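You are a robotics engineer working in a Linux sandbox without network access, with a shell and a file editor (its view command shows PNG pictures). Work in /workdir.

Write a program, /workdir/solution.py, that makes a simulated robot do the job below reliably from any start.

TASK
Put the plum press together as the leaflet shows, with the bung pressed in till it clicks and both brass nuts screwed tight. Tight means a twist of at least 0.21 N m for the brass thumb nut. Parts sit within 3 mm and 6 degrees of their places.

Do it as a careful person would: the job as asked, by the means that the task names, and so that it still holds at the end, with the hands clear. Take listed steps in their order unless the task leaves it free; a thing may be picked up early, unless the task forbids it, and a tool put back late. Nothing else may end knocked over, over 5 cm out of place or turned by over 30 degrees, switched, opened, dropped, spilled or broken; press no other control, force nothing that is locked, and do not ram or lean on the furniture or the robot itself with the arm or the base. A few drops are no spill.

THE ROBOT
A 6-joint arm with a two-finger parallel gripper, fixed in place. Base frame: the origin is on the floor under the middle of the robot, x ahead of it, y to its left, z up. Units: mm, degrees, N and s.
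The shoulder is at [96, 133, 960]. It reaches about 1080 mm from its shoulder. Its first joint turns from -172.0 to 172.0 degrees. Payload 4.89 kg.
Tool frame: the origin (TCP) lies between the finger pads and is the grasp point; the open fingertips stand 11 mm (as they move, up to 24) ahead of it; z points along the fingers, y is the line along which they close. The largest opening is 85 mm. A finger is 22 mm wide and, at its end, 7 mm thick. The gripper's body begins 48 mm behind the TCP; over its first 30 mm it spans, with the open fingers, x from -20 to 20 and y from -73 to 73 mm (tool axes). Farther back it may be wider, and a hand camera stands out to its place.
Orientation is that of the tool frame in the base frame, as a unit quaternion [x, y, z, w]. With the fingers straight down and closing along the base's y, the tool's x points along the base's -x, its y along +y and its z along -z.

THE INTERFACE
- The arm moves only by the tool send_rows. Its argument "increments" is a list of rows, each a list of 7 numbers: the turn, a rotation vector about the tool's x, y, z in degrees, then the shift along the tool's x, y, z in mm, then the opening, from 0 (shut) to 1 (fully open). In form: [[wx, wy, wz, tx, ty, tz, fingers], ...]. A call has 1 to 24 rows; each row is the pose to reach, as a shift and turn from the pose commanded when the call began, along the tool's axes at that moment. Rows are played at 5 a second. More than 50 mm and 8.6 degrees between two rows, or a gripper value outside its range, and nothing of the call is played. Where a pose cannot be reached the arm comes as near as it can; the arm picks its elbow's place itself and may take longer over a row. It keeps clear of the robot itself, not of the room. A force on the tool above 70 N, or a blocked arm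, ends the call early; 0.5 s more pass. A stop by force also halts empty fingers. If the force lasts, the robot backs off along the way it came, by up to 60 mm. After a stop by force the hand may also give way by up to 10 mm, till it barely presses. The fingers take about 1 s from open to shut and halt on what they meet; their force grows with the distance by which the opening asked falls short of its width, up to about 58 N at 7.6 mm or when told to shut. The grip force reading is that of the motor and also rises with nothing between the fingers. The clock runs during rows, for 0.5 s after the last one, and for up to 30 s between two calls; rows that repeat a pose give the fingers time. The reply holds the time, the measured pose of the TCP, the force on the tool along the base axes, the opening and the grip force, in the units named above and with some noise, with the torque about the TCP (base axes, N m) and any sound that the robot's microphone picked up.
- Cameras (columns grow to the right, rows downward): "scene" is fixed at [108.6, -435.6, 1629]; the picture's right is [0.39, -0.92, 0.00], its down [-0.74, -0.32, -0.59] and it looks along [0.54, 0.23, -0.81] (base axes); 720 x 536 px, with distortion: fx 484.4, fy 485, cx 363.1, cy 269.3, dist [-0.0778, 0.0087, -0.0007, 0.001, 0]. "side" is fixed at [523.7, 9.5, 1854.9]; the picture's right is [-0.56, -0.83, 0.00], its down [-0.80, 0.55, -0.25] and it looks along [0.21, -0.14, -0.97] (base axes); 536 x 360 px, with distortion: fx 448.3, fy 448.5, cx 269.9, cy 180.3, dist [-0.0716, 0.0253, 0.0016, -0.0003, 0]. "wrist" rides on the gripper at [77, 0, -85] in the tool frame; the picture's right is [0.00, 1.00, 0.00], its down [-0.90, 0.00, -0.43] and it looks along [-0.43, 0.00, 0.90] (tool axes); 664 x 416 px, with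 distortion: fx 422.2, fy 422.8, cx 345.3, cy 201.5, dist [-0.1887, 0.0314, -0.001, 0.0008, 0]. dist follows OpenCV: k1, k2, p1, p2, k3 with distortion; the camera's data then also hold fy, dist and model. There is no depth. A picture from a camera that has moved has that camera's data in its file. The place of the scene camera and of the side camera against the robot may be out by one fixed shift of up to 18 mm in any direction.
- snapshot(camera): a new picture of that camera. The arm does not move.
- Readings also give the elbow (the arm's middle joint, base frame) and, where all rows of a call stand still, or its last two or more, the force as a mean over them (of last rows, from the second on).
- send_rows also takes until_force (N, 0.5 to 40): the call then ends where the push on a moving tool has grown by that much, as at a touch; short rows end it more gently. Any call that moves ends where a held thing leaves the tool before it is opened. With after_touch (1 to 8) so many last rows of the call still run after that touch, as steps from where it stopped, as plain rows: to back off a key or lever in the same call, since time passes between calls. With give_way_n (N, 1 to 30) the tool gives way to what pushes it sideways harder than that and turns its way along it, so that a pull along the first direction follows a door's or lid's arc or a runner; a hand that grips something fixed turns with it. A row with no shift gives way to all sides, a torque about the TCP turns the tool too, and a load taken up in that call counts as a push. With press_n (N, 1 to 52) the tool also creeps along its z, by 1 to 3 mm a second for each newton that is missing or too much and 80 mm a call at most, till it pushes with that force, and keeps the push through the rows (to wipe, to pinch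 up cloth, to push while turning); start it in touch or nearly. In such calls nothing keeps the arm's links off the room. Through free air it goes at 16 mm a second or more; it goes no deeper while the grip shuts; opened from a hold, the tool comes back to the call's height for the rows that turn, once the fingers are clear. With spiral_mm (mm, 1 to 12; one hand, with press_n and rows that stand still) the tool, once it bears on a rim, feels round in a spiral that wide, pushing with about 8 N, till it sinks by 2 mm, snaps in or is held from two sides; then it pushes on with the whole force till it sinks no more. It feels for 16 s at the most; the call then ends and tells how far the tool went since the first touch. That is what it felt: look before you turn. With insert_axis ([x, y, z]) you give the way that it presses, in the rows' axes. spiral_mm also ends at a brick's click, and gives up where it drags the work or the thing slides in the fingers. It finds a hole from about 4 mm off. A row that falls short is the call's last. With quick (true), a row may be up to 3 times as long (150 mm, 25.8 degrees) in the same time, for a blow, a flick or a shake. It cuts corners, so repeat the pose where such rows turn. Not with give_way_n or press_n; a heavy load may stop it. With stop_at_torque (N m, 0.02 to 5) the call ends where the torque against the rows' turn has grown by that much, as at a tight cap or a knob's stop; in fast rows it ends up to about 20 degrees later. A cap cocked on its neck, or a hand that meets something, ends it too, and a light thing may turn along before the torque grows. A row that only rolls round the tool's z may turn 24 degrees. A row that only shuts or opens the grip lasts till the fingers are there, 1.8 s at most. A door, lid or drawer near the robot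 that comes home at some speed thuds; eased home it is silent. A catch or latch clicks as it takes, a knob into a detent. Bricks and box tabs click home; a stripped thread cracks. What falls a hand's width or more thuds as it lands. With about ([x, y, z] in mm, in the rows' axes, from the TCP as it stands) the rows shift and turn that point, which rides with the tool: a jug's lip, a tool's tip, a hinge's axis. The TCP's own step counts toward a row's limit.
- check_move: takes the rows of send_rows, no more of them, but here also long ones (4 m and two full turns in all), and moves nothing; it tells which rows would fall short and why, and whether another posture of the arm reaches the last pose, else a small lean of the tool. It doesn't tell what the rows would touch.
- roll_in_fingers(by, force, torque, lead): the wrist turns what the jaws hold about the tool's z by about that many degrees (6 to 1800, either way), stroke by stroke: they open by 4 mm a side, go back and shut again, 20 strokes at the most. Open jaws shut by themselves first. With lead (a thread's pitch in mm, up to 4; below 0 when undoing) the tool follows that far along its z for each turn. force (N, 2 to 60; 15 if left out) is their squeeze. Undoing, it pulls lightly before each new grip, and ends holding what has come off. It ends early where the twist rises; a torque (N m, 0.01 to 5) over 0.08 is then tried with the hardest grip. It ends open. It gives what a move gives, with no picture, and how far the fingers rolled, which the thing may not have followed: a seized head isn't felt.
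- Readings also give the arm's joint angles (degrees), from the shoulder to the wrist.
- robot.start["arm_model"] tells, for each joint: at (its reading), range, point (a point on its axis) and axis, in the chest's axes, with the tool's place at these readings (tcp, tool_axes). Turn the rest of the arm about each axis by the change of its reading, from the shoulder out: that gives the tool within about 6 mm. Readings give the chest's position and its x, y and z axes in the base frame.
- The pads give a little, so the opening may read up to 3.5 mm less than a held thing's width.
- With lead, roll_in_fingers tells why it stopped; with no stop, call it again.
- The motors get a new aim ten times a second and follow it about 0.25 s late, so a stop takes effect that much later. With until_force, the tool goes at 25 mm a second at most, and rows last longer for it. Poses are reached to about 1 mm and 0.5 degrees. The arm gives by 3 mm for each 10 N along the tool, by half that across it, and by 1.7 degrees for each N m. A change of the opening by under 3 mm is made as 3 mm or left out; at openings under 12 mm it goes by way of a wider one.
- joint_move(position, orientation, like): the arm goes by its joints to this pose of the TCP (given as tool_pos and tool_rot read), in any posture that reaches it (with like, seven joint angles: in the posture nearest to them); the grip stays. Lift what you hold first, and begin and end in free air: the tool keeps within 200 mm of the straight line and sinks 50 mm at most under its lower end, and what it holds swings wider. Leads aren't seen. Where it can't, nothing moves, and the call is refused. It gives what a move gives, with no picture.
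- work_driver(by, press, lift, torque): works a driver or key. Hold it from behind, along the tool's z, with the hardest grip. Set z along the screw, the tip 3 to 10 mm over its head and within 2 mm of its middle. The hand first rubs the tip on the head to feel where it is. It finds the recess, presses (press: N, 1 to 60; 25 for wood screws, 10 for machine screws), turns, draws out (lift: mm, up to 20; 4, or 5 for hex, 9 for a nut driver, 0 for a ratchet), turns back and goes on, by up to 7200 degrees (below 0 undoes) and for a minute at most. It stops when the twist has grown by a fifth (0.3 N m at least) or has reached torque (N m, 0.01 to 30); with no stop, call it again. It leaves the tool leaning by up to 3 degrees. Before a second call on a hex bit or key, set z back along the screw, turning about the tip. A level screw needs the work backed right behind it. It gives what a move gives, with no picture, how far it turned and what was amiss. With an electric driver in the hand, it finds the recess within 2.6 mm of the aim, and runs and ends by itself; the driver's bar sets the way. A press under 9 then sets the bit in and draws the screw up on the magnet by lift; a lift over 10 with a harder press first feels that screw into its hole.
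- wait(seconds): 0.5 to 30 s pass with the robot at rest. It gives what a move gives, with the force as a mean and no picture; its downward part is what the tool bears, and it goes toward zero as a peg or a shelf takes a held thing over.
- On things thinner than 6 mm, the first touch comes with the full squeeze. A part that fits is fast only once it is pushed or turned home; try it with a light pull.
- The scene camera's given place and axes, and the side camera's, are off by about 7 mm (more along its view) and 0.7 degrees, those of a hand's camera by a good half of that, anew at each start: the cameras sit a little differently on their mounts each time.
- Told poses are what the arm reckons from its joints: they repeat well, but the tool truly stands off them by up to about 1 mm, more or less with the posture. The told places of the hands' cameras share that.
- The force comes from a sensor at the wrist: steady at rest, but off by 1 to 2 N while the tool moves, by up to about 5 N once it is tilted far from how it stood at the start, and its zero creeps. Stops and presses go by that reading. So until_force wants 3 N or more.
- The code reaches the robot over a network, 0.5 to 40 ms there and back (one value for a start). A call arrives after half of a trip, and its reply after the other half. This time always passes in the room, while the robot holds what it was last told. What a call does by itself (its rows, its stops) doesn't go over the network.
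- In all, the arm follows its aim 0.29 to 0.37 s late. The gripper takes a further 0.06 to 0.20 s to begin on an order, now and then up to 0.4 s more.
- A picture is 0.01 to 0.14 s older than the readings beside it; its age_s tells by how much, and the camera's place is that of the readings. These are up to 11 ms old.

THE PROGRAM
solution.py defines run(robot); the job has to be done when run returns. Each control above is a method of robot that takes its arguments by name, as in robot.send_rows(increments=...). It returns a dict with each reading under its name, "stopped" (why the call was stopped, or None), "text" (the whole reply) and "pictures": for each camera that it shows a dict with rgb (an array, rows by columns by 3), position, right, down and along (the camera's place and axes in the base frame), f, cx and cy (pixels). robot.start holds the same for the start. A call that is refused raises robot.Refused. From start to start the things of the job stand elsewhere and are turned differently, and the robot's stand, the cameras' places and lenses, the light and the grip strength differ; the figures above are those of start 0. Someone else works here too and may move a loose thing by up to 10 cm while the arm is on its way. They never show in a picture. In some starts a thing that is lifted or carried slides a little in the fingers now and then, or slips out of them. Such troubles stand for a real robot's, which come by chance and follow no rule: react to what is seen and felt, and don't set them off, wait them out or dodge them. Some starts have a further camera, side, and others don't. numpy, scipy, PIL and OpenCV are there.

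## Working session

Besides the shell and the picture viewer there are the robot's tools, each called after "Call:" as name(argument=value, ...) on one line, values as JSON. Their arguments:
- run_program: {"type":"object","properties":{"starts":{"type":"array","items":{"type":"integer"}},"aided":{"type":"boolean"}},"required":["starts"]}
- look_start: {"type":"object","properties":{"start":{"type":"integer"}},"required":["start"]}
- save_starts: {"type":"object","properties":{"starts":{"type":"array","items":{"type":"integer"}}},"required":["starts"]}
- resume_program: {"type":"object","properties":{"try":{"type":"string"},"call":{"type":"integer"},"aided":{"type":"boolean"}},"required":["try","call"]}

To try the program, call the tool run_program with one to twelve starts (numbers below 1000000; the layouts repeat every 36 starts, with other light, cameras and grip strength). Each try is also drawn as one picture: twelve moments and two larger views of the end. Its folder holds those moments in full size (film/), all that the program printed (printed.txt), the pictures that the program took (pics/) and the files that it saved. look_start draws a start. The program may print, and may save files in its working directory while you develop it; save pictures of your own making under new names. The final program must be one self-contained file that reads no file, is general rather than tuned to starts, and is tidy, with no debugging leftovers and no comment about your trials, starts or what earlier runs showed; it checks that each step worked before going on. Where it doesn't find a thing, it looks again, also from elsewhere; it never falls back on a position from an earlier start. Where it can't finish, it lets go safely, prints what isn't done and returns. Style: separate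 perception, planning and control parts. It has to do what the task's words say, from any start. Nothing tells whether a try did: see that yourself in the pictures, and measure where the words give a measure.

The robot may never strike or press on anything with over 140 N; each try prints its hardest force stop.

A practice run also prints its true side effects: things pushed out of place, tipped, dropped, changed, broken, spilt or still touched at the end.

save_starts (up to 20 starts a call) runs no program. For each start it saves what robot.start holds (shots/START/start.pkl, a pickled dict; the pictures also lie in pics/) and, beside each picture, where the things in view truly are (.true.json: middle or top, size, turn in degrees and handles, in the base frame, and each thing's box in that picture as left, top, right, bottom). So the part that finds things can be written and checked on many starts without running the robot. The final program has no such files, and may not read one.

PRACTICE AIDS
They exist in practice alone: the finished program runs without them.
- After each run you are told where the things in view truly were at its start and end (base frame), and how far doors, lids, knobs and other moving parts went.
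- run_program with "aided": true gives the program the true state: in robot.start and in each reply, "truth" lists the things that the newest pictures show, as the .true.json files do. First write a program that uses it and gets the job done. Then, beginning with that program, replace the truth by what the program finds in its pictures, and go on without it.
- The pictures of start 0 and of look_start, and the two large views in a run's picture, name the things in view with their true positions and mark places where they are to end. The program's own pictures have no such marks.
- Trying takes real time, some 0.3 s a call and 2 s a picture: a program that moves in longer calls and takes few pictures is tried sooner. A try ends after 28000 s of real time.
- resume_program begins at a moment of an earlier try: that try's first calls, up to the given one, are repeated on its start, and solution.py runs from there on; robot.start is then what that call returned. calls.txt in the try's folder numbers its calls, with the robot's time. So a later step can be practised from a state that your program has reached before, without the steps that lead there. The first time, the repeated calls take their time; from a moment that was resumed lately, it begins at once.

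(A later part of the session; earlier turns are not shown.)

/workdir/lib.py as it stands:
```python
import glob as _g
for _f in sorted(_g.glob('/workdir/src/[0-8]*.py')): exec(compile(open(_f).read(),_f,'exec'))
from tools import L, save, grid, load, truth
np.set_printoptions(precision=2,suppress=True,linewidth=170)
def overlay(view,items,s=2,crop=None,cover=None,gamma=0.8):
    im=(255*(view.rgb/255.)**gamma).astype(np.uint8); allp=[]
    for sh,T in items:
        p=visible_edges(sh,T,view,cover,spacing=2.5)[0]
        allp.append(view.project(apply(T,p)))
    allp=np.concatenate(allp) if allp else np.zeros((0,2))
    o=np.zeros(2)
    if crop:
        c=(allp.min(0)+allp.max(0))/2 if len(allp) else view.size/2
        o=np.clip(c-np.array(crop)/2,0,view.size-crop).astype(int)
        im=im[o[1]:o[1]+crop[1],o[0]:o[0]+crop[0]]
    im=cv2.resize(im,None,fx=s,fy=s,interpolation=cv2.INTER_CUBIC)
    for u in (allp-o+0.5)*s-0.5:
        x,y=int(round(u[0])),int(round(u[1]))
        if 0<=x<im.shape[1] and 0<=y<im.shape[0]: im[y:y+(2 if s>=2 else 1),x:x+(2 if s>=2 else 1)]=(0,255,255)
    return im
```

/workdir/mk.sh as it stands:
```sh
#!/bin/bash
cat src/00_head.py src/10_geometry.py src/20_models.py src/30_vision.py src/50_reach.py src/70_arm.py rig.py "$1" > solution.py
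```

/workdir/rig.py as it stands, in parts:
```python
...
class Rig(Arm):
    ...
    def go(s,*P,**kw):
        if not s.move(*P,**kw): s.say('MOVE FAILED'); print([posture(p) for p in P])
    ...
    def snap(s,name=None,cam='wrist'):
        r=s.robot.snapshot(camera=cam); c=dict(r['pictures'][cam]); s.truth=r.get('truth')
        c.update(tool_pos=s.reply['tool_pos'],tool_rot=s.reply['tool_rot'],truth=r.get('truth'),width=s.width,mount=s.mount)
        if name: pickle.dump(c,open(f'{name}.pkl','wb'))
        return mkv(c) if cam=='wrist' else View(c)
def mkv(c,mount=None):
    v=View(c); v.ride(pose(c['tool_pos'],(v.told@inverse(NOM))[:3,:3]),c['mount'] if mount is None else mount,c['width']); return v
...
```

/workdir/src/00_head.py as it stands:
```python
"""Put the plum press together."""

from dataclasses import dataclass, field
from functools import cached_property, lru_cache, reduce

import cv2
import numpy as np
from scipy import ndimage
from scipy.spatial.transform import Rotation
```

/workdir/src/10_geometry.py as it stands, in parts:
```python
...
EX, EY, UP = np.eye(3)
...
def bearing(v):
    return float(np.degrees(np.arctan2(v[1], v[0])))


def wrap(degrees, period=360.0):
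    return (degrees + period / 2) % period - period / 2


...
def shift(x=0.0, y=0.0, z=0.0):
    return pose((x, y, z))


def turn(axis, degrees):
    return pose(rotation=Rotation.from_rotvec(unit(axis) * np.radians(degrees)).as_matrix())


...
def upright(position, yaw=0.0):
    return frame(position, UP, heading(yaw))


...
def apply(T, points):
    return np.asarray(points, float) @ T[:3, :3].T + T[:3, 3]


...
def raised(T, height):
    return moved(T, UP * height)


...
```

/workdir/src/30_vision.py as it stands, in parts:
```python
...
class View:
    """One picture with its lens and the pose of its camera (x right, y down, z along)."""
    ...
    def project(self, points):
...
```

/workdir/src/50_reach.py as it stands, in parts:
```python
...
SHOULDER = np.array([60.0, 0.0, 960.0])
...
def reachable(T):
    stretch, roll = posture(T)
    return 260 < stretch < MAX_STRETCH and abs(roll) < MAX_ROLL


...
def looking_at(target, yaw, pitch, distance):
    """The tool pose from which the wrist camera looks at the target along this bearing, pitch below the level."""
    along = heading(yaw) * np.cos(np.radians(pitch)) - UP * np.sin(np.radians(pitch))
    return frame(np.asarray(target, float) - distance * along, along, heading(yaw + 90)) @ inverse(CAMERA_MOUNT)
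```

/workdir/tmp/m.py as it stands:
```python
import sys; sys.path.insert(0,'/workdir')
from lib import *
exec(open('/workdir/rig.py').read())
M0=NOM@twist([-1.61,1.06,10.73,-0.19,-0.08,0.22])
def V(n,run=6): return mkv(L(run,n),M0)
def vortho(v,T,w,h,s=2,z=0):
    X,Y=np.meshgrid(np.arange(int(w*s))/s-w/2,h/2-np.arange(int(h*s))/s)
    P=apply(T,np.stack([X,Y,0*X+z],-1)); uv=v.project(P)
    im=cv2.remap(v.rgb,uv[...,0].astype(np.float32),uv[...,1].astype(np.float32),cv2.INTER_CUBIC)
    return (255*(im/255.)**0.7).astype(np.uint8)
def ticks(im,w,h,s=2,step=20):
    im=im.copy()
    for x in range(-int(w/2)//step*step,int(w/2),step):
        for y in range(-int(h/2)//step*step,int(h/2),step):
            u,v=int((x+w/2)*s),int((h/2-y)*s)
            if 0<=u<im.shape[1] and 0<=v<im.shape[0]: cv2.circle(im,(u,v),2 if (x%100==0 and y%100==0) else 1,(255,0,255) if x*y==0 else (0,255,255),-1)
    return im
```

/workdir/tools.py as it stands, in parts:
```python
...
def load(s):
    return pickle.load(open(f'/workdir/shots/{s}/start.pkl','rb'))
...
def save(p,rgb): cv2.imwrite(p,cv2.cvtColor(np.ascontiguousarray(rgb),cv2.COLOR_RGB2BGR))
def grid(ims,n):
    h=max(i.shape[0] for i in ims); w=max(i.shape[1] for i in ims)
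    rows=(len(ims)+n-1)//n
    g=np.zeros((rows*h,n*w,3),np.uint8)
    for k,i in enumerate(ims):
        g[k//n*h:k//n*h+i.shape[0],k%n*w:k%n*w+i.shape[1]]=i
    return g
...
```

Call:
resume_program(try="012_start0", call=121, aided=true)

```text
start 0: the program ran to its end; ended at 330 s after 47 calls; force stops 0; side effects: none; picture: runs/013_start0/film.png
truly, at the start (base frame, mm): plum press pan middle [694.0, -183.0, 823.0], turned -130.0 degrees; press stave middle [812.0, 33.0, 786.0], turned -130.0 degrees; press stave middle [776.0, -9.0, 786.0], turned -130.0 degrees; press stave middle [850.0, 1.0, 786.0], turned -130.0 degrees; press stave middle [814.0, -42.0, 786.0], turned -130.0 degrees; press stave middle [888.0, -32.0, 786.0], turned -130.0 degrees; press stave middle [853.0, -74.0, 786.0], turned -130.0 degrees; press stave middle [926.0, -64.0, 786.0], turned -130.0 degrees; press stave middle [891.0, -106.0, 786.0], turned -130.0 degrees; press stave middle [965.0, -96.0, 786.0], turned -130.0 degrees; press stave middle [929.0, -138.0, 786.0], turned -130.0 degrees; press hoop middle [1055.0, 18.0, 763.0], turned -148.0 degrees; press piston middle [922.0, 134.0, 797.0], turned -47.0 degrees; press yoke middle [544.0, -431.0, 812.0], turned -135.0 degrees; press handle middle [528.0, -375.0, 764.0], turned 44.0 degrees; brass thumb nut middle [457.0, -279.0, 764.0], turned 130.0 degrees
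truly, at the end (base frame, mm): plum press pan middle [694.0, -183.0, 823.0], turned -130.0 degrees; press stave middle [812.0, 33.0, 786.0], turned -130.0 degrees; press stave middle [776.0, -9.0, 786.0], turned -130.0 degrees; press stave middle [850.0, 1.0, 786.0], turned -130.0 degrees; press stave middle [814.0, -42.0, 786.0], turned -130.0 degrees; press stave middle [888.0, -32.0, 786.0], turned -130.0 degrees; press stave middle [853.0, -74.0, 786.0], turned -130.0 degrees; press stave middle [926.0, -64.0, 786.0], turned -130.0 degrees; press stave middle [891.0, -106.0, 786.0], turned -130.0 degrees; press stave middle [965.0, -96.0, 786.0], turned -130.0 degrees; press stave middle [929.0, -138.0, 786.0], turned -130.0 degrees; press hoop middle [1055.0, 18.0, 763.0], turned -148.0 degrees; press piston middle [922.0, 134.0, 797.0], turned -47.0 degrees; press yoke middle [708.0, -195.0, 903.0], turned -130.0 degrees; press handle middle [708.0, -194.0, 947.0], turned -125.0 degrees; brass thumb nut middle [650.0, -263.0, 899.0], turned 125.0 degrees
or']
roll roll -53.1 Qz 0.0 w 42.0 z 920.9 ['fingers rolled: 0.0', 'strokes: 2', 'stopped: the twist at the wrist rose to the torque asked for']
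handle [ 0.14 -0.04  0.    0.   -0.   -0.13] 0.5056373416714809
(np.float64(2.7751081288839146), np.float64(18.775108128881357))
grip t 283.0 p [528.2, -375.6, 782.0] aimd [0.02 0.05 0.34] F [0.4, -0.2, 0.3] Q [0.0, 0.05, 0.01] w 23.5 57.9 ['mean force: [0.26, -0.04, 0.28]', 'stops so far: 1, the hardest at 71 N']
lift t 284.9 p [527.6, -375.2, 812.2] aimd [ 0.48 -0.22  0.2 ] F [0.1, -0.4, -0.9] Q [0.07, 0.01, -0.05] w 23.5 57.5 ['mean force: [0.25, -0.19, -1.08]', 'stops so far: 1, the hardest at 71 N']
inhand [ 1.08  0.18  1.12  2.84 -1.13  0.15] 0.38966455480380574
yoke [ 0.32  0.62  0.   -0.    0.   -0.21] 0.3392031543624771
touch t 295.8 p [708.4, -194.3, 964.9] aimd [-0.85 -0.06  0.  ] F [0.6, -0.4, -0.1] Q [0.03, 0.01, 0.0] w 23.5 57.7 ['stops so far: 1, the hardest at 71 N', "stopped in row 9: the force on the tool changed by as much as was asked; the commanded pose now lies on the row's line, as far along as the tool got"]
err [-0.59  0.63  0.1  -0.01  0.   -0.05]
spiral t 301.4 p [705.3, -193.9, 965.6] aimd [0. 0. 0.] F [6.2, -2.5, -1.8] Q [-0.05, -0.02, -0.03] w 23.5 58.0 ['mean force: [0.84, -0.41, 6.68]', 'the tool went since the first touch: [-3.0, 0.4, 0.6]', 'stops so far: 1, the hardest at 71 N', 'stopped in row 3: it sank and bears again, or is held from two sides; the commanded pose is now the measured one']
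err [ 1.03 -1.7   0.8   0.96  0.18  0.1 ]
press t 302.9 p [707.0, -194.4, 965.0] aimd [-3.23  0.49 -6.88] F [8.5, -1.3, 18.1] Q [0.07, -0.03, 0.0] w 23.5 57.2 ['mean force: [7.81, -1.29, 14.31]', 'stops so far: 1, the hardest at 71 N']
err [0.25 0.08 0.21 1.47 0.45 0.1 ]
placed [ 0.7   0.3   0.45 -0.35 -0.08  0.04] 0.483674808884774
step roll -83.4 Qz 0.63 w 28.8 z 920.5 []
step roll -80.1 Qz 0.49 w 28.8 z 920.5 []
step roll -76.9 Qz 0.43 w 28.8 z 920.5 []
step roll -73.8 Qz 0.33 w 28.8 z 920.4 []
step roll -70.6 Qz 0.29 w 28.8 z 920.4 []
step roll -67.7 Qz 0.23 w 28.8 z 920.4 []
step roll -64.2 Qz 0.1 w 28.3 z 920.4 []
step roll -61.5 Qz 0.01 w 28.3 z 920.4 []
step roll -58.2 Qz -0.06 w 28.1 z 920.4 []
step roll -54.8 Qz -0.2 w 27.1 z 920.4 []
step roll -52.5 Qz 0.15 w 26.9 z 920.4 []
step roll -50.3 Qz 0.59 w 26.9 z 920.4 []
step roll -47.7 Qz 0.91 w 27.1 z 920.4 []
step roll -44.6 Qz 0.8 w 27.6 z 920.4 []
step roll -41.5 Qz 0.79 w 28.1 z 920.3 []
step roll -38.3 Qz 0.65 w 28.3 z 920.3 []
```

```bash
cd /workdir; sed "s/'stops so far: 1, the hardest at 71 N'//" runs/013_start0/printed.txt | cut -c1-250
```

```text
step roll 126.7 Qz 0.37 w 28.3 z 920.7 []
step roll 128.5 Qz 0.49 w 28.3 z 920.7 []
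step roll 130.3 Qz 0.58 w 28.3 z 920.6 []
back roll 129.3 Qz -0.08 w 28.3 z 920.6 []
roll t 272.1 p [650.3, -263.3, 920.9] aimd [-0.2 -0.1 -0.2] F [0.4, -0.3, -0.2] Q [0.03, 0.04, 0.0] w 42.0 0.0 ['mean force: [0.28, -0.06, -0.19]', , 'fingers rolled: 0.0', 'strokes: 2', 'stopped: the twist at the wrist rose to the torque asked for']
roll roll -53.1 Qz 0.0 w 42.0 z 920.9 ['fingers rolled: 0.0', 'strokes: 2', 'stopped: the twist at the wrist rose to the torque asked for']
handle [ 0.14 -0.04  0.    0.   -0.   -0.13] 0.5056373416714809
(np.float64(2.7751081288839146), np.float64(18.775108128881357))
grip t 283.0 p [528.2, -375.6, 782.0] aimd [0.02 0.05 0.34] F [0.4, -0.2, 0.3] Q [0.0, 0.05, 0.01] w 23.5 57.9 ['mean force: [0.26, -0.04, 0.28]', ]
lift t 284.9 p [527.6, -375.2, 812.2] aimd [ 0.48 -0.22  0.2 ] F [0.1, -0.4, -0.9] Q [0.07, 0.01, -0.05] w 23.5 57.5 ['mean force: [0.25, -0.19, -1.08]', ]
inhand [ 1.08  0.18  1.12  2.84 -1.13  0.15] 0.38966455480380574
yoke [ 0.32  0.62  0.   -0.    0.   -0.21] 0.3392031543624771
touch t 295.8 p [708.4, -194.3, 964.9] aimd [-0.85 -0.06  0.  ] F [0.6, -0.4, -0.1] Q [0.03, 0.01, 0.0] w 23.5 57.7 [, "stopped in row 9: the force on the tool changed by as much as was asked; the commanded pose now lies on the row's line, as far alo
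err [-0.59  0.63  0.1  -0.01  0.   -0.05]
spiral t 301.4 p [705.3, -193.9, 965.6] aimd [0. 0. 0.] F [6.2, -2.5, -1.8] Q [-0.05, -0.02, -0.03] w 23.5 58.0 ['mean force: [0.84, -0.41, 6.68]', 'the tool went since the first touch: [-3.0, 0.4, 0.6]', , 'stopped in row 3: it sank and bears again,
err [ 1.03 -1.7   0.8   0.96  0.18  0.1 ]
press t 302.9 p [707.0, -194.4, 965.0] aimd [-3.23  0.49 -6.88] F [8.5, -1.3, 18.1] Q [0.07, -0.03, 0.0] w 23.5 57.2 ['mean force: [7.81, -1.29, 14.31]', ]
err [0.25 0.08 0.21 1.47 0.45 0.1 ]
placed [ 0.7   0.3   0.45 -0.35 -0.08  0.04] 0.483674808884774
step roll -83.4 Qz 0.63 w 28.8 z 920.5 []
step roll -80.1 Qz 0.49 w 28.8 z 920.5 []
step roll -76.9 Qz 0.43 w 28.8 z 920.5 []
step roll -73.8 Qz 0.33 w 28.8 z 920.4 []
step roll -70.6 Qz 0.29 w 28.8 z 920.4 []
step roll -67.7 Qz 0.23 w 28.8 z 920.4 []
step roll -64.2 Qz 0.1 w 28.3 z 920.4 []
step roll -61.5 Qz 0.01 w 28.3 z 920.4 []
step roll -58.2 Qz -0.06 w 28.1 z 920.4 []
step roll -54.8 Qz -0.2 w 27.1 z 920.4 []
step roll -52.5 Qz 0.15 w 26.9 z 920.4 []
step roll -50.3 Qz 0.59 w 26.9 z 920.4 []
step roll -47.7 Qz 0.91 w 27.1 z 920.4 []
step roll -44.6 Qz 0.8 w 27.6 z 920.4 []
step roll -41.5 Qz 0.79 w 28.1 z 920.3 []
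step roll -38.3 Qz 0.65 w 28.3 z 920.3 []
```

```bash
cd /workdir; cat > tmp/a.py <<'E'
exec(open('/workdir/tmp/m.py').read())
from scipy.optimize import least_squares
s=load(0); sc=View(s['pictures']['scene']); sd=View(s['pictures']['side'])
ims=[cv2.resize(sc.rgb[60:340,380:640],None,fx=2.4,fy=2.4),cv2.resize(sd.rgb,None,fx=1.5,fy=1.5),V('pan6').rgb,V('pan9').rgb]
save('tmp/a.png',grid(ims,2))
E
python tmp/a.py
```

```text
(no output)
```

View /workdir/tmp/a.png

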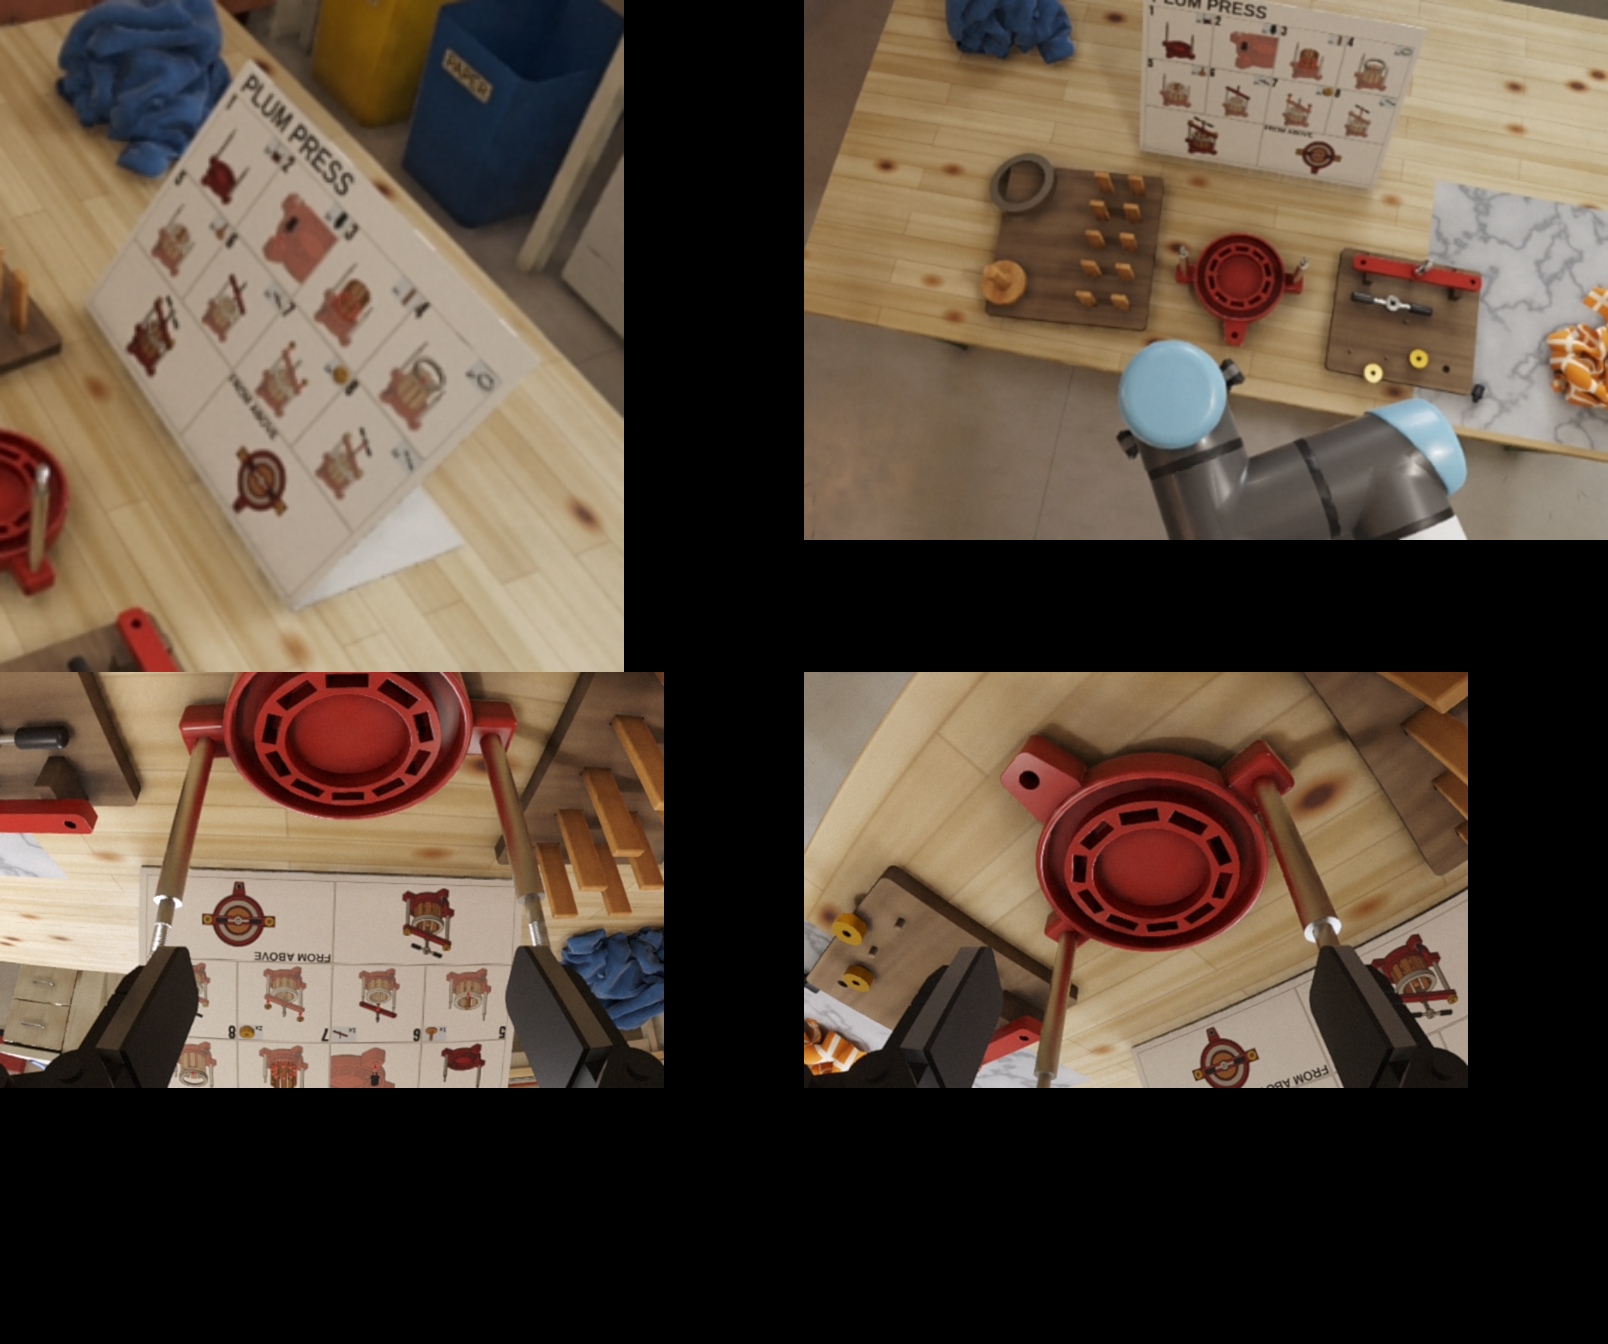

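```bash
cd /workdir; cat > tmp/a.py <<'E'
exec(open('/workdir/tmp/m.py').read())
from scipy.optimize import least_squares
s=load(0); sc=View(s['pictures']['scene']); sd=View(s['pictures']['side'])
obs=[(sc,(-1,1),(483.3,85)),(sc,(1,1),(605,210)),(sc,(1,0),(502.9,312.9)),(sc,(-1,0),(415.8,187)),(sd,(-1,0),(224,100)),(sd,(1,0),(379.3,124.7)),(sd,(1,1),(412.7,18.7)),(V('pan6'),(1,0),(140,196)),(V('pan9'),(1,0),(328,374))]
def res(x):
    T=upright([x[0],x[1],742],x[2])@turn(EX,x[3])
    return np.concatenate([v.project(apply(T,[c[0]*x[4]/2,c[1]*x[5],0]))-u for v,c,u in obs])
r=least_squares(res,[850,-330,-135,60,400,380]); print(r.x,r.fun)
x=r.x; T=upright([x[0],x[1],742],x[2])@turn(EX,x[3])@shift(0,x[5]/2,0)
ims=[ticks(vortho(v,T,460,460,1.5),460,460,1.5) for v in (sc,sd,V('pan6'),V('pan3'),V('yoke1'),mkv(L(11,'y4')))]
save('tmp/a.png',grid(ims,3))
E
python tmp/a.py
```

```text
[ 862.42 -339.07 -134.31   56.01  424.9   297.66] [ 0.44  0.96 -0.67  1.25 -5.31 -1.02 -4.97 -4.01  4.03  0.76  5.17  1.62  5.7  -0.56  2.63  1.16  2.4   3.02]
```

View /workdir/tmp/a.png

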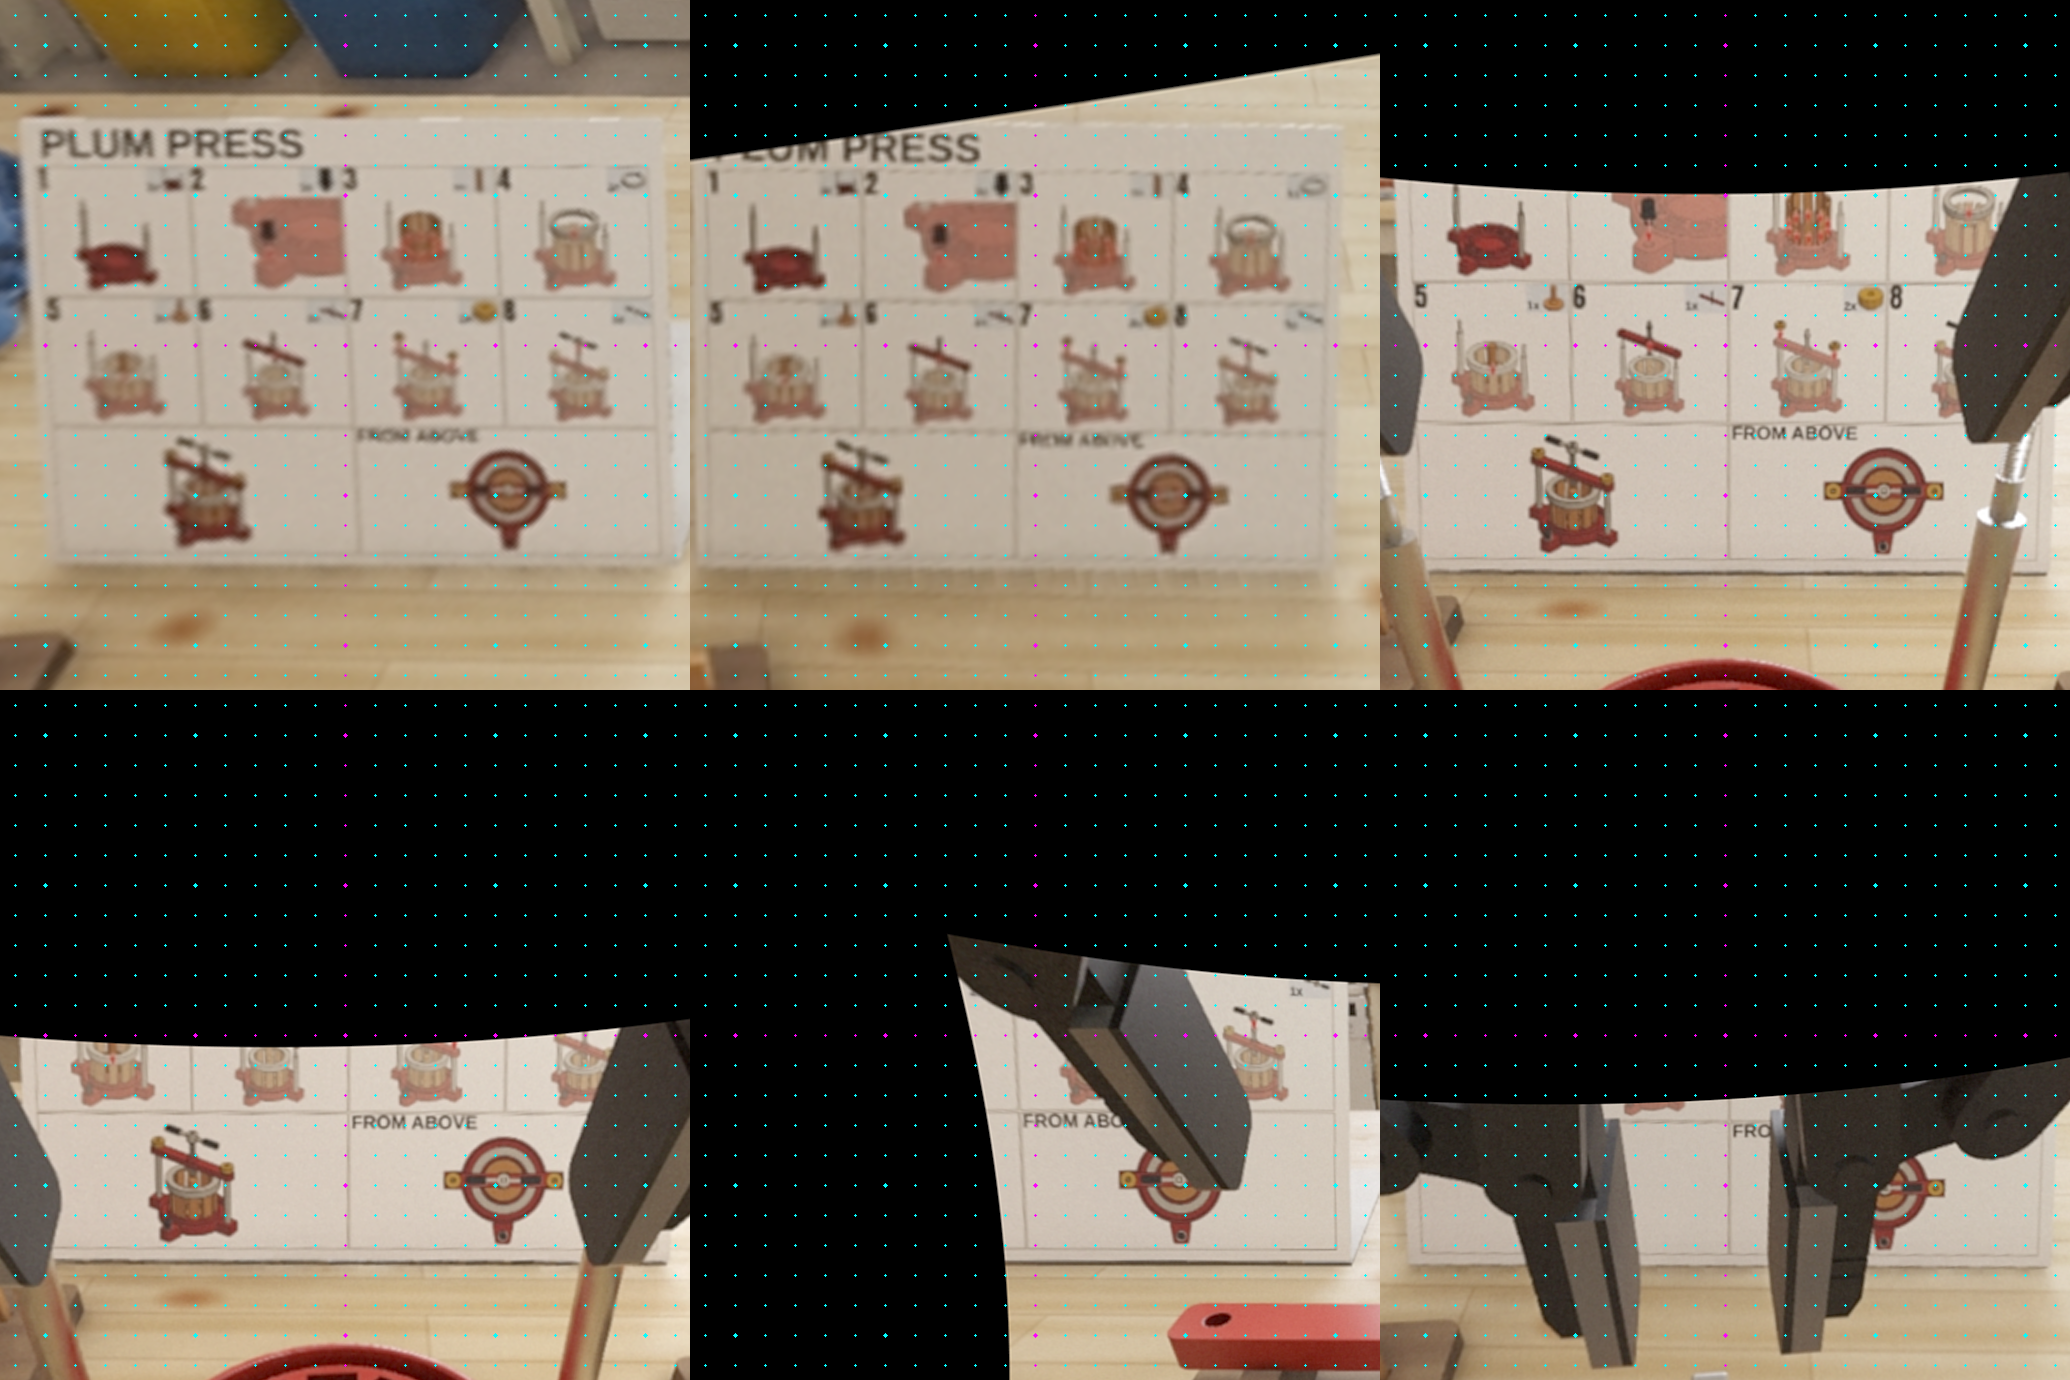

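```bash
cd /workdir; cat > exp11.py <<'E'
def run(robot):
    g=Rig(robot); tr=robot.start['truth']; g.opening=85
    def get(n): return [t for t in tr if n in t['name']]
    pickle.dump(dict(pictures=robot.start['pictures'],truth=tr),open('start.pkl','wb'))
    p=get('pan'); P=np.array(p[0]['centre'],float) if p else np.array([690,-245,800.]); P[2]=780
    b=bearing(P-SHOULDER)
    def view(name,t,yaw,pitch,d):
        T=looking_at(t,yaw,pitch,d)
        while not reachable(T) and pitch>35: pitch-=3; T=looking_at(t,yaw,pitch,d)
        z=max(1000,g.aim[2,3],T[2,3])
        if min(g.aim[2,3],T[2,3])<1000: g.go(raised(g.aim,max(0.1,1000-g.aim[2,3])),raised(T,max(0.1,1000-T[2,3])),T)
        else: g.go(T)
        g.snap(name); all_truth.extend(g.truth or [])
    all_truth=list(tr)
    view('o',P,b,68,600)
    tr=all_truth; p=get('pan')[-1]; pan=upright([*p['centre'][:2],740],p['yaw'])@shift(0,18,0); P=apply(pan,[0,0,40])
    view('c0',P,b-75,62,320); view('c1',P,b,42,340); view('c2',P,b+75,62,320); view('c3',P,b,85,300)
    st={tuple(t['centre']) for t in get('stave')}; st=np.array(sorted(st)); yaw=get('stave')[0]['yaw']; yaw=-135+wrap(yaw+135,180)
    R=upright([*st.mean(0)[:2],760],yaw)@shift(-67.5,0,0); n=yaw+90
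    view('r0',apply(R,[-30,40,0]),n+45,62,420); view('r1',apply(R,[-20,30,0]),n,64,430); view('r2',apply(R,[0,30,0]),n-30,58,420)
    y=get('yoke')[-1]; yaw=-135+wrap(y['yaw']+135,180); Y=upright([*y['centre'][:2],760],yaw)@shift(0,-70,0); n=yaw+90
    view('t0',apply(Y,[0,30,0]),n+30,62,400); view('t1',apply(Y,[10,40,0]),n,82,420); view('t2',apply(Y,[20,30,0]),n-40,62,400)
    pickle.dump(all_truth,open('truth.pkl','wb'))
E
./mk.sh exp11.py
```

```text
(no output)
```

Call:
run_program(starts=[1,8,10,11,19,28], aided=true)

```text
start 1: the program ran to its end; ended at 32 s after 22 calls; force stops 0; side effects: none; picture: runs/014_start1/film.png
truly, at the start (base frame, mm): plum press pan middle [754.0, -306.0, 823.0], turned 147.0 degrees; press stave middle [856.0, -64.0, 786.0], turned -135.0 degrees; press stave middle [817.0, -103.0, 786.0], turned -135.0 degrees; press stave middle [891.0, -99.0, 786.0], turned -135.0 degrees; press stave middle [852.0, -138.0, 786.0], turned -135.0 degrees; press stave middle [926.0, -134.0, 786.0], turned -135.0 degrees; press stave middle [887.0, -173.0, 786.0], turned -135.0 degrees; press stave middle [962.0, -170.0, 786.0], turned -135.0 degrees; press stave middle [923.0, -209.0, 786.0], turned -135.0 degrees; press stave middle [997.0, -205.0, 786.0], turned -135.0 degrees; press stave middle [958.0, -244.0, 786.0], turned -135.0 degrees; press hoop middle [1078.0, -52.0, 764.0], turned 169.0 degrees; press piston middle [978.0, 90.0, 792.0], turned 77.0 degrees; press yoke middle [580.0, -537.0, 812.0], turned -135.0 degrees; press handle middle [527.0, -484.0, 764.0], turned -135.0 degrees; brass thumb nut middle [564.0, -335.0, 752.0], turned -28.0 degrees
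truly, at the end (base frame, mm): plum press pan middle [754.0, -306.0, 823.0], turned 147.0 degrees; press stave middle [856.0, -64.0, 786.0], turned -135.0 degrees; press stave middle [817.0, -103.0, 786.0], turned -135.0 degrees; press stave middle [891.0, -99.0, 786.0], turned -135.0 degrees; press stave middle [852.0, -138.0, 786.0], turned -135.0 degrees; press stave middle [926.0, -134.0, 786.0], turned -135.0 degrees; press stave middle [887.0, -173.0, 786.0], turned -135.0 degrees; press stave middle [962.0, -170.0, 786.0], turned -135.0 degrees; press stave middle [923.0, -209.0, 786.0], turned -135.0 degrees; press stave middle [997.0, -205.0, 786.0], turned -135.0 degrees; press stave middle [958.0, -244.0, 786.0], turned -135.0 degrees; press hoop middle [1078.0, -52.0, 764.0], turned 169.0 degrees; press piston middle [978.0, 90.0, 792.0], turned 77.0 degrees; press yoke middle [580.0, -537.0, 812.0], turned -135.0 degrees; press handle middle [527.0, -484.0, 764.0], turned -135.0 degrees; brass thumb nut middle [564.0, -335.0, 752.0], turned -28.0 degrees

start 8: the program ran to its end; ended at 28 s after 22 calls; force stops 0; side effects: none; picture: runs/014_start8/film.png
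truly, at the start (base frame, mm): plum press pan middle [666.0, -155.0, 823.0], turned -120.0 degrees; press stave middle [785.0, 78.0, 786.0], turned -135.0 degrees; press stave middle [746.0, 39.0, 786.0], turned -135.0 degrees; press stave middle [820.0, 42.0, 786.0], turned -135.0 degrees; press stave middle [781.0, 4.0, 786.0], turned -135.0 degrees; press stave middle [856.0, 7.0, 786.0], turned -135.0 degrees; press stave middle [817.0, -32.0, 786.0], turned -135.0 degrees; press stave middle [891.0, -28.0, 786.0], turned -135.0 degrees; press stave middle [852.0, -67.0, 786.0], turned -135.0 degrees; press stave middle [926.0, -64.0, 786.0], turned -135.0 degrees; press stave middle [887.0, -103.0, 786.0], turned -135.0 degrees; press hoop middle [1000.0, 52.0, 764.0], turned 104.0 degrees; press piston middle [940.0, 202.0, 791.0], turned 79.0 degrees; press yoke middle [509.0, -396.0, 812.0], turned -135.0 degrees; press handle middle [456.0, -343.0, 764.0], turned -135.0 degrees; brass thumb nut middle [453.0, -250.0, 764.0], turned -135.0 degrees
truly, at the end (base frame, mm): plum press pan middle [666.0, -155.0, 823.0], turned -120.0 degrees; press stave middle [785.0, 78.0, 786.0], turned -135.0 degrees; press stave middle [746.0, 39.0, 786.0], turned -135.0 degrees; press stave middle [820.0, 42.0, 786.0], turned -135.0 degrees; press stave middle [781.0, 4.0, 786.0], turned -135.0 degrees; press stave middle [856.0, 7.0, 786.0], turned -135.0 degrees; press stave middle [817.0, -32.0, 786.0], turned -135.0 degrees; press stave middle [891.0, -28.0, 786.0], turned -135.0 degrees; press stave middle [852.0, -67.0, 786.0], turned -135.0 degrees; press stave middle [926.0, -64.0, 786.0], turned -135.0 degrees; press stave middle [887.0, -103.0, 786.0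], turned -135.0 degrees; press hoop middle [1000.0, 52.0, 764.0], turned 104.0 degrees; press piston middle [940.0, 202.0, 791.0], turned 79.0 degrees; press yoke middle [509.0, -396.0, 812.0], turned -135.0 degrees; press handle middle [456.0, -343.0, 764.0], turned -135.0 degrees; brass thumb nut middle [453.0, -250.0, 764.0], turned -135.0 degrees

start 10: the program ran to its end; ended at 28 s after 22 calls; force stops 0; side effects: none; picture: runs/014_start10/film.png
truly, at the start (base frame, mm): plum press pan middle [645.0, -343.0, 823.0], turned -43.0 degrees; press stave middle [749.0, -108.0, 786.0], turned -138.0 degrees; press stave middle [708.0, -144.0, 786.0], turned -138.0 degrees; press stave middle [783.0, -145.0, 786.0], turned -138.0 degrees; press stave middle [741.0, -181.0, 786.0], turned -138.0 degrees; press stave middle [816.0, -182.0, 786.0], turned -138.0 degrees; press stave middle [774.0, -219.0, 786.0], turned -138.0 degrees; press stave middle [849.0, -220.0, 786.0], turned -138.0 degrees; press stave middle [808.0, -256.0, 786.0], turned -138.0 degrees; press stave middle [882.0, -257.0, 786.0], turned -138.0 degrees; press stave middle [841.0, -294.0, 786.0], turned -138.0 degrees; press hoop middle [935.0, -163.0, 764.0], turned -138.0 degrees; press piston middle [846.0, -62.0, 797.0], turned -138.0 degrees; press yoke middle [474.0, -573.0, 812.0], turned -135.0 degrees; press handle middle [551.0, -569.0, 748.0], turned -129.0 degrees; brass thumb nut middle [499.0, -372.0, 748.0], turned -106.0 degrees
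truly, at the end (base frame, mm): plum press pan middle [645.0, -343.0, 823.0], turned -43.0 degrees; press stave middle [749.0, -108.0, 786.0], turned -138.0 degrees; press stave middle [708.0, -144.0, 786.0], turned -138.0 degrees; press stave middle [783.0, -145.0, 786.0], turned -138.0 degrees; press stave middle [741.0, -181.0, 786.0], turned -138.0 degrees; press stave middle [816.0, -182.0, 786.0], turned -138.0 degrees; press stave middle [774.0, -219.0, 786.0], turned -138.0 degrees; press stave middle [849.0, -220.0, 786.0], turned -138.0 degrees; press stave middle [808.0, -256.0, 786.0], turned -138.0 degrees; press stave middle [882.0, -257.0, 786.0], turned -138.0 degrees; press stave middle [841.0, -294.0, 786.0], turned -138.0 degrees; press hoop middle [935.0, -163.0, 764.0], turned -138.0 degrees; press piston middle [846.0, -62.0, 797.0], turned -138.0 degrees; press yoke middle [474.0, -573.0, 812.0], turned -135.0 degrees; press handle middle [551.0, -569.0, 748.0], turned -129.0 degrees; brass thumb nut middle [499.0, -372.0, 748.0], turned -106.0 degrees

start 11: the program ran to its end; ended at 31 s after 22 calls; force stops 0; side effects: none; picture: runs/014_start11/film.png
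truly, at the start (base frame, mm): plum press pan middle [723.0, -220.0, 823.0], turned 132.0 degrees; press stave middle [827.0, 34.0, 786.0], turned -139.0 degrees; press stave middle [785.0, -1.0, 786.0], turned -139.0 degrees; press stave middle [860.0, -3.0, 786.0], turned -139.0 degrees; press stave middle [818.0, -39.0, 786.0], turned -139.0 degrees; press stave middle [892.0, -41.0, 786.0], turned -139.0 degrees; press stave middle [851.0, -77.0, 786.0], turned -139.0 degrees; press stave middle [925.0, -79.0, 786.0], turned -139.0 degrees; press stave middle [883.0, -115.0, 786.0], turned -139.0 degrees; press stave middle [958.0, -117.0, 786.0], turned -139.0 degrees; press stave middle [916.0, -153.0, 786.0], turned -139.0 degrees; press hoop middle [1074.0, 6.0, 763.0], turned 176.0 degrees; press piston middle [944.0, 159.0, 797.0], turned -4.0 degrees; press yoke middle [544.0, -431.0, 812.0], turned -135.0 degrees; press handle middle [634.0, -417.0, 752.0], turned -137.0 degrees; brass thumb nut middle [414.0, -325.0, 764.0], turned -9.0 degrees
truly, at the end (base frame, mm): plum press pan middle [723.0, -220.0, 823.0], turned 132.0 degrees; press stave middle [827.0, 34.0, 786.0], turned -139.0 degrees; press stave middle [785.0, -1.0, 786.0], turned -139.0 degrees; press stave middle [860.0, -3.0, 786.0], turned -139.0 degrees; press stave middle [818.0, -39.0, 786.0], turned -139.0 degrees; press stave middle [892.0, -41.0, 786.0], turned -139.0 degrees; press stave middle [851.0, -77.0, 786.0], turned -139.0 degrees; press stave middle [925.0, -79.0, 786.0], turned -139.0 degrees; press stave middle [883.0, -115.0, 786.0], turned -139.0 degrees; press stave middle [958.0, -117.0, 786.0], turned -139.0 degrees; press stave middle [916.0, -153.0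, 786.0], turned -139.0 degrees; press hoop middle [1074.0, 6.0, 763.0], turned 176.0 degrees; press piston middle [944.0, 159.0, 797.0], turned -4.0 degrees; press yoke middle [544.0, -431.0, 812.0], turned -135.0 degrees; press handle middle [634.0, -417.0, 752.0], turned -137.0 degrees; brass thumb nut middle [414.0, -325.0, 764.0], turned -9.0 degrees

start 19: the program ran to its end; ended at 30 s after 22 calls; force stops 0; side effects: none; picture: runs/014_start19/film.png
truly, at the start (base frame, mm): plum press pan middle [631.0, -182.0, 823.0], turned -149.0 degrees; press stave middle [750.0, 42.0, 786.0], turned -135.0 degrees; press stave middle [711.0, 4.0, 786.0], turned -135.0 degrees; press stave middle [785.0, 7.0, 786.0], turned -135.0 degrees; press stave middle [746.0, -32.0, 786.0], turned -135.0 degrees; press stave middle [820.0, -28.0, 786.0], turned -135.0 degrees; press stave middle [781.0, -67.0, 786.0], turned -135.0 degrees; press stave middle [856.0, -64.0, 786.0], turned -135.0 degrees; press stave middle [817.0, -103.0, 786.0], turned -135.0 degrees; press stave middle [891.0, -99.0, 786.0], turned -135.0 degrees; press stave middle [852.0, -138.0, 786.0], turned -135.0 degrees; press hoop middle [969.0, -7.0, 764.0], turned -103.0 degrees; press piston middle [878.0, 117.0, 797.0], turned 2.0 degrees; press yoke middle [474.0, -431.0, 812.0], turned -135.0 degrees; press handle middle [551.0, -428.0, 748.0], turned -143.0 degrees; brass thumb nut middle [372.0, -251.0, 753.0], turned -137.0 degrees
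truly, at the end (base frame, mm): plum press pan middle [631.0, -182.0, 823.0], turned -149.0 degrees; press stave middle [750.0, 42.0, 786.0], turned -135.0 degrees; press stave middle [711.0, 4.0, 786.0], turned -135.0 degrees; press stave middle [785.0, 7.0, 786.0], turned -135.0 degrees; press stave middle [746.0, -32.0, 786.0], turned -135.0 degrees; press stave middle [820.0, -28.0, 786.0], turned -135.0 degrees; press stave middle [781.0, -67.0, 786.0], turned -135.0 degrees; press stave middle [856.0, -64.0, 786.0], turned -135.0 degrees; press stave middle [817.0, -103.0, 786.0], turned -135.0 degrees; press stave middle [891.0, -99.0, 786.0], turned -135.0 degrees; press stave middle [852.0, -138.0, 786.0], turned -135.0 degrees; press hoop middle [969.0, -7.0, 764.0], turned -103.0 degrees; press piston middle [878.0, 117.0, 797.0], turned 2.0 degrees; press yoke middle [474.0, -431.0, 812.0], turned -135.0 degrees; press handle middle [551.0, -428.0, 748.0], turned -143.0 degrees; brass thumb nut middle [372.0, -251.0, 753.0], turned -137.0 degrees

start 28: the program ran to its end; ended at 31 s after 24 calls; force stops 0; side effects: none; picture: runs/014_start28/film.png
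truly, at the start (base frame, mm): plum press pan middle [738.0, -138.0, 823.0], turned -133.0 degrees; press stave middle [845.0, 88.0, 786.0], turned -137.0 degrees; press stave middle [805.0, 51.0, 786.0], turned -137.0 degrees; press stave middle [879.0, 51.0, 786.0], turned -137.0 degrees; press stave middle [838.0, 14.0, 786.0], turned -137.0 degrees; press stave middle [913.0, 15.0, 786.0], turned -137.0 degrees; press stave middle [872.0, -23.0, 786.0], turned -137.0 degrees; press stave middle [947.0, -22.0, 786.0], turned -137.0 degrees; press stave middle [906.0, -60.0, 786.0], turned -137.0 degrees; press stave middle [981.0, -59.0, 786.0], turned -137.0 degrees; press stave middle [940.0, -96.0, 786.0], turned -137.0 degrees; press hoop middle [1063.0, 97.0, 764.0], turned -12.0 degrees; press piston middle [973.0, 202.0, 797.0], turned -45.0 degrees; press yoke middle [580.0, -396.0, 812.0], turned -135.0 degrees; press handle middle [605.0, -293.0, 764.0], turned -137.0 degrees; brass thumb nut middle [573.0, -231.0, 764.0], turned 90.0 degrees
truly, at the end (base frame, mm): plum press pan middle [738.0, -138.0, 823.0], turned -133.0 degrees; press stave middle [845.0, 88.0, 786.0], turned -137.0 degrees; press stave middle [805.0, 51.0, 786.0], turned -137.0 degrees; press stave middle [879.0, 51.0, 786.0], turned -137.0 degrees; press stave middle [838.0, 14.0, 786.0], turned -137.0 degrees; press stave middle [913.0, 15.0, 786.0], turned -137.0 degrees; press stave middle [872.0, -23.0, 786.0], turned -137.0 degrees; press stave middle [947.0, -22.0, 786.0], turned -137.0 degrees; press stave middle [906.0, -60.0, 786.0], turned -137.0 degrees; press stave middle [981.0, -59.0, 786.0], turned -137.0 degrees; press stave middle [940.0, -96.0, 786.0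], turned -137.0 degrees; press hoop middle [1063.0, 97.0, 764.0], turned -12.0 degrees; press piston middle [973.0, 202.0, 797.0], turned -45.0 degrees; press yoke middle [580.0, -396.0, 812.0], turned -135.0 degrees; press handle middle [605.0, -293.0, 764.0], turned -137.0 degrees; brass thumb nut middle [573.0, -231.0, 764.0], turned 90.0 degrees
MOVE FAILED t 27.9 p [446.8, -339.2, 1035.0] aimd [0. 0. 0.] F [0.8, 0.5, 0.5] Q [-0.06, 0.13, -0.01] w 85.1 0.1 []
[(829.2329623408506, 93.08361266129278), (497.322114708032, -42.04247834597457), (497.2597364915497, -42.04247834597457)]
```

```bash
cd /workdir; for d in runs/01[4-9]*; do echo $d $(stat -c %y $d/start.pkl | cut -c12-19) $(stat -c %y $d/truth.pkl | cut -c12-19); done
```

```text
runs/014_start1 20:55:52 20:56:40
runs/014_start10 20:55:52 20:56:37
runs/014_start11 20:56:23 20:57:08
runs/014_start19 20:56:31 20:57:15
runs/014_start28 20:55:52 20:56:43
runs/014_start8 20:55:46 20:56:31
```

```bash
cd /workdir; cat >> tools.py <<'E'
def LS(run,start,name):
    return pickle.load(open(f'/workdir/runs/{run:03d}_start{start}/{name}.pkl','rb'))
E
python - <<'E'
exec(open('/workdir/tmp/m.py').read())
from tools import LS
ims=[cv2.resize(LS(14,s,n)['rgb'],None,fx=0.75,fy=0.75,interpolation=cv2.INTER_AREA) for s in (1,8,10,11,19,28) for n in ('o','r1','t0','t1')]
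save('tmp/a.png',grid(ims,4))
E
```

```text
(no output)
```

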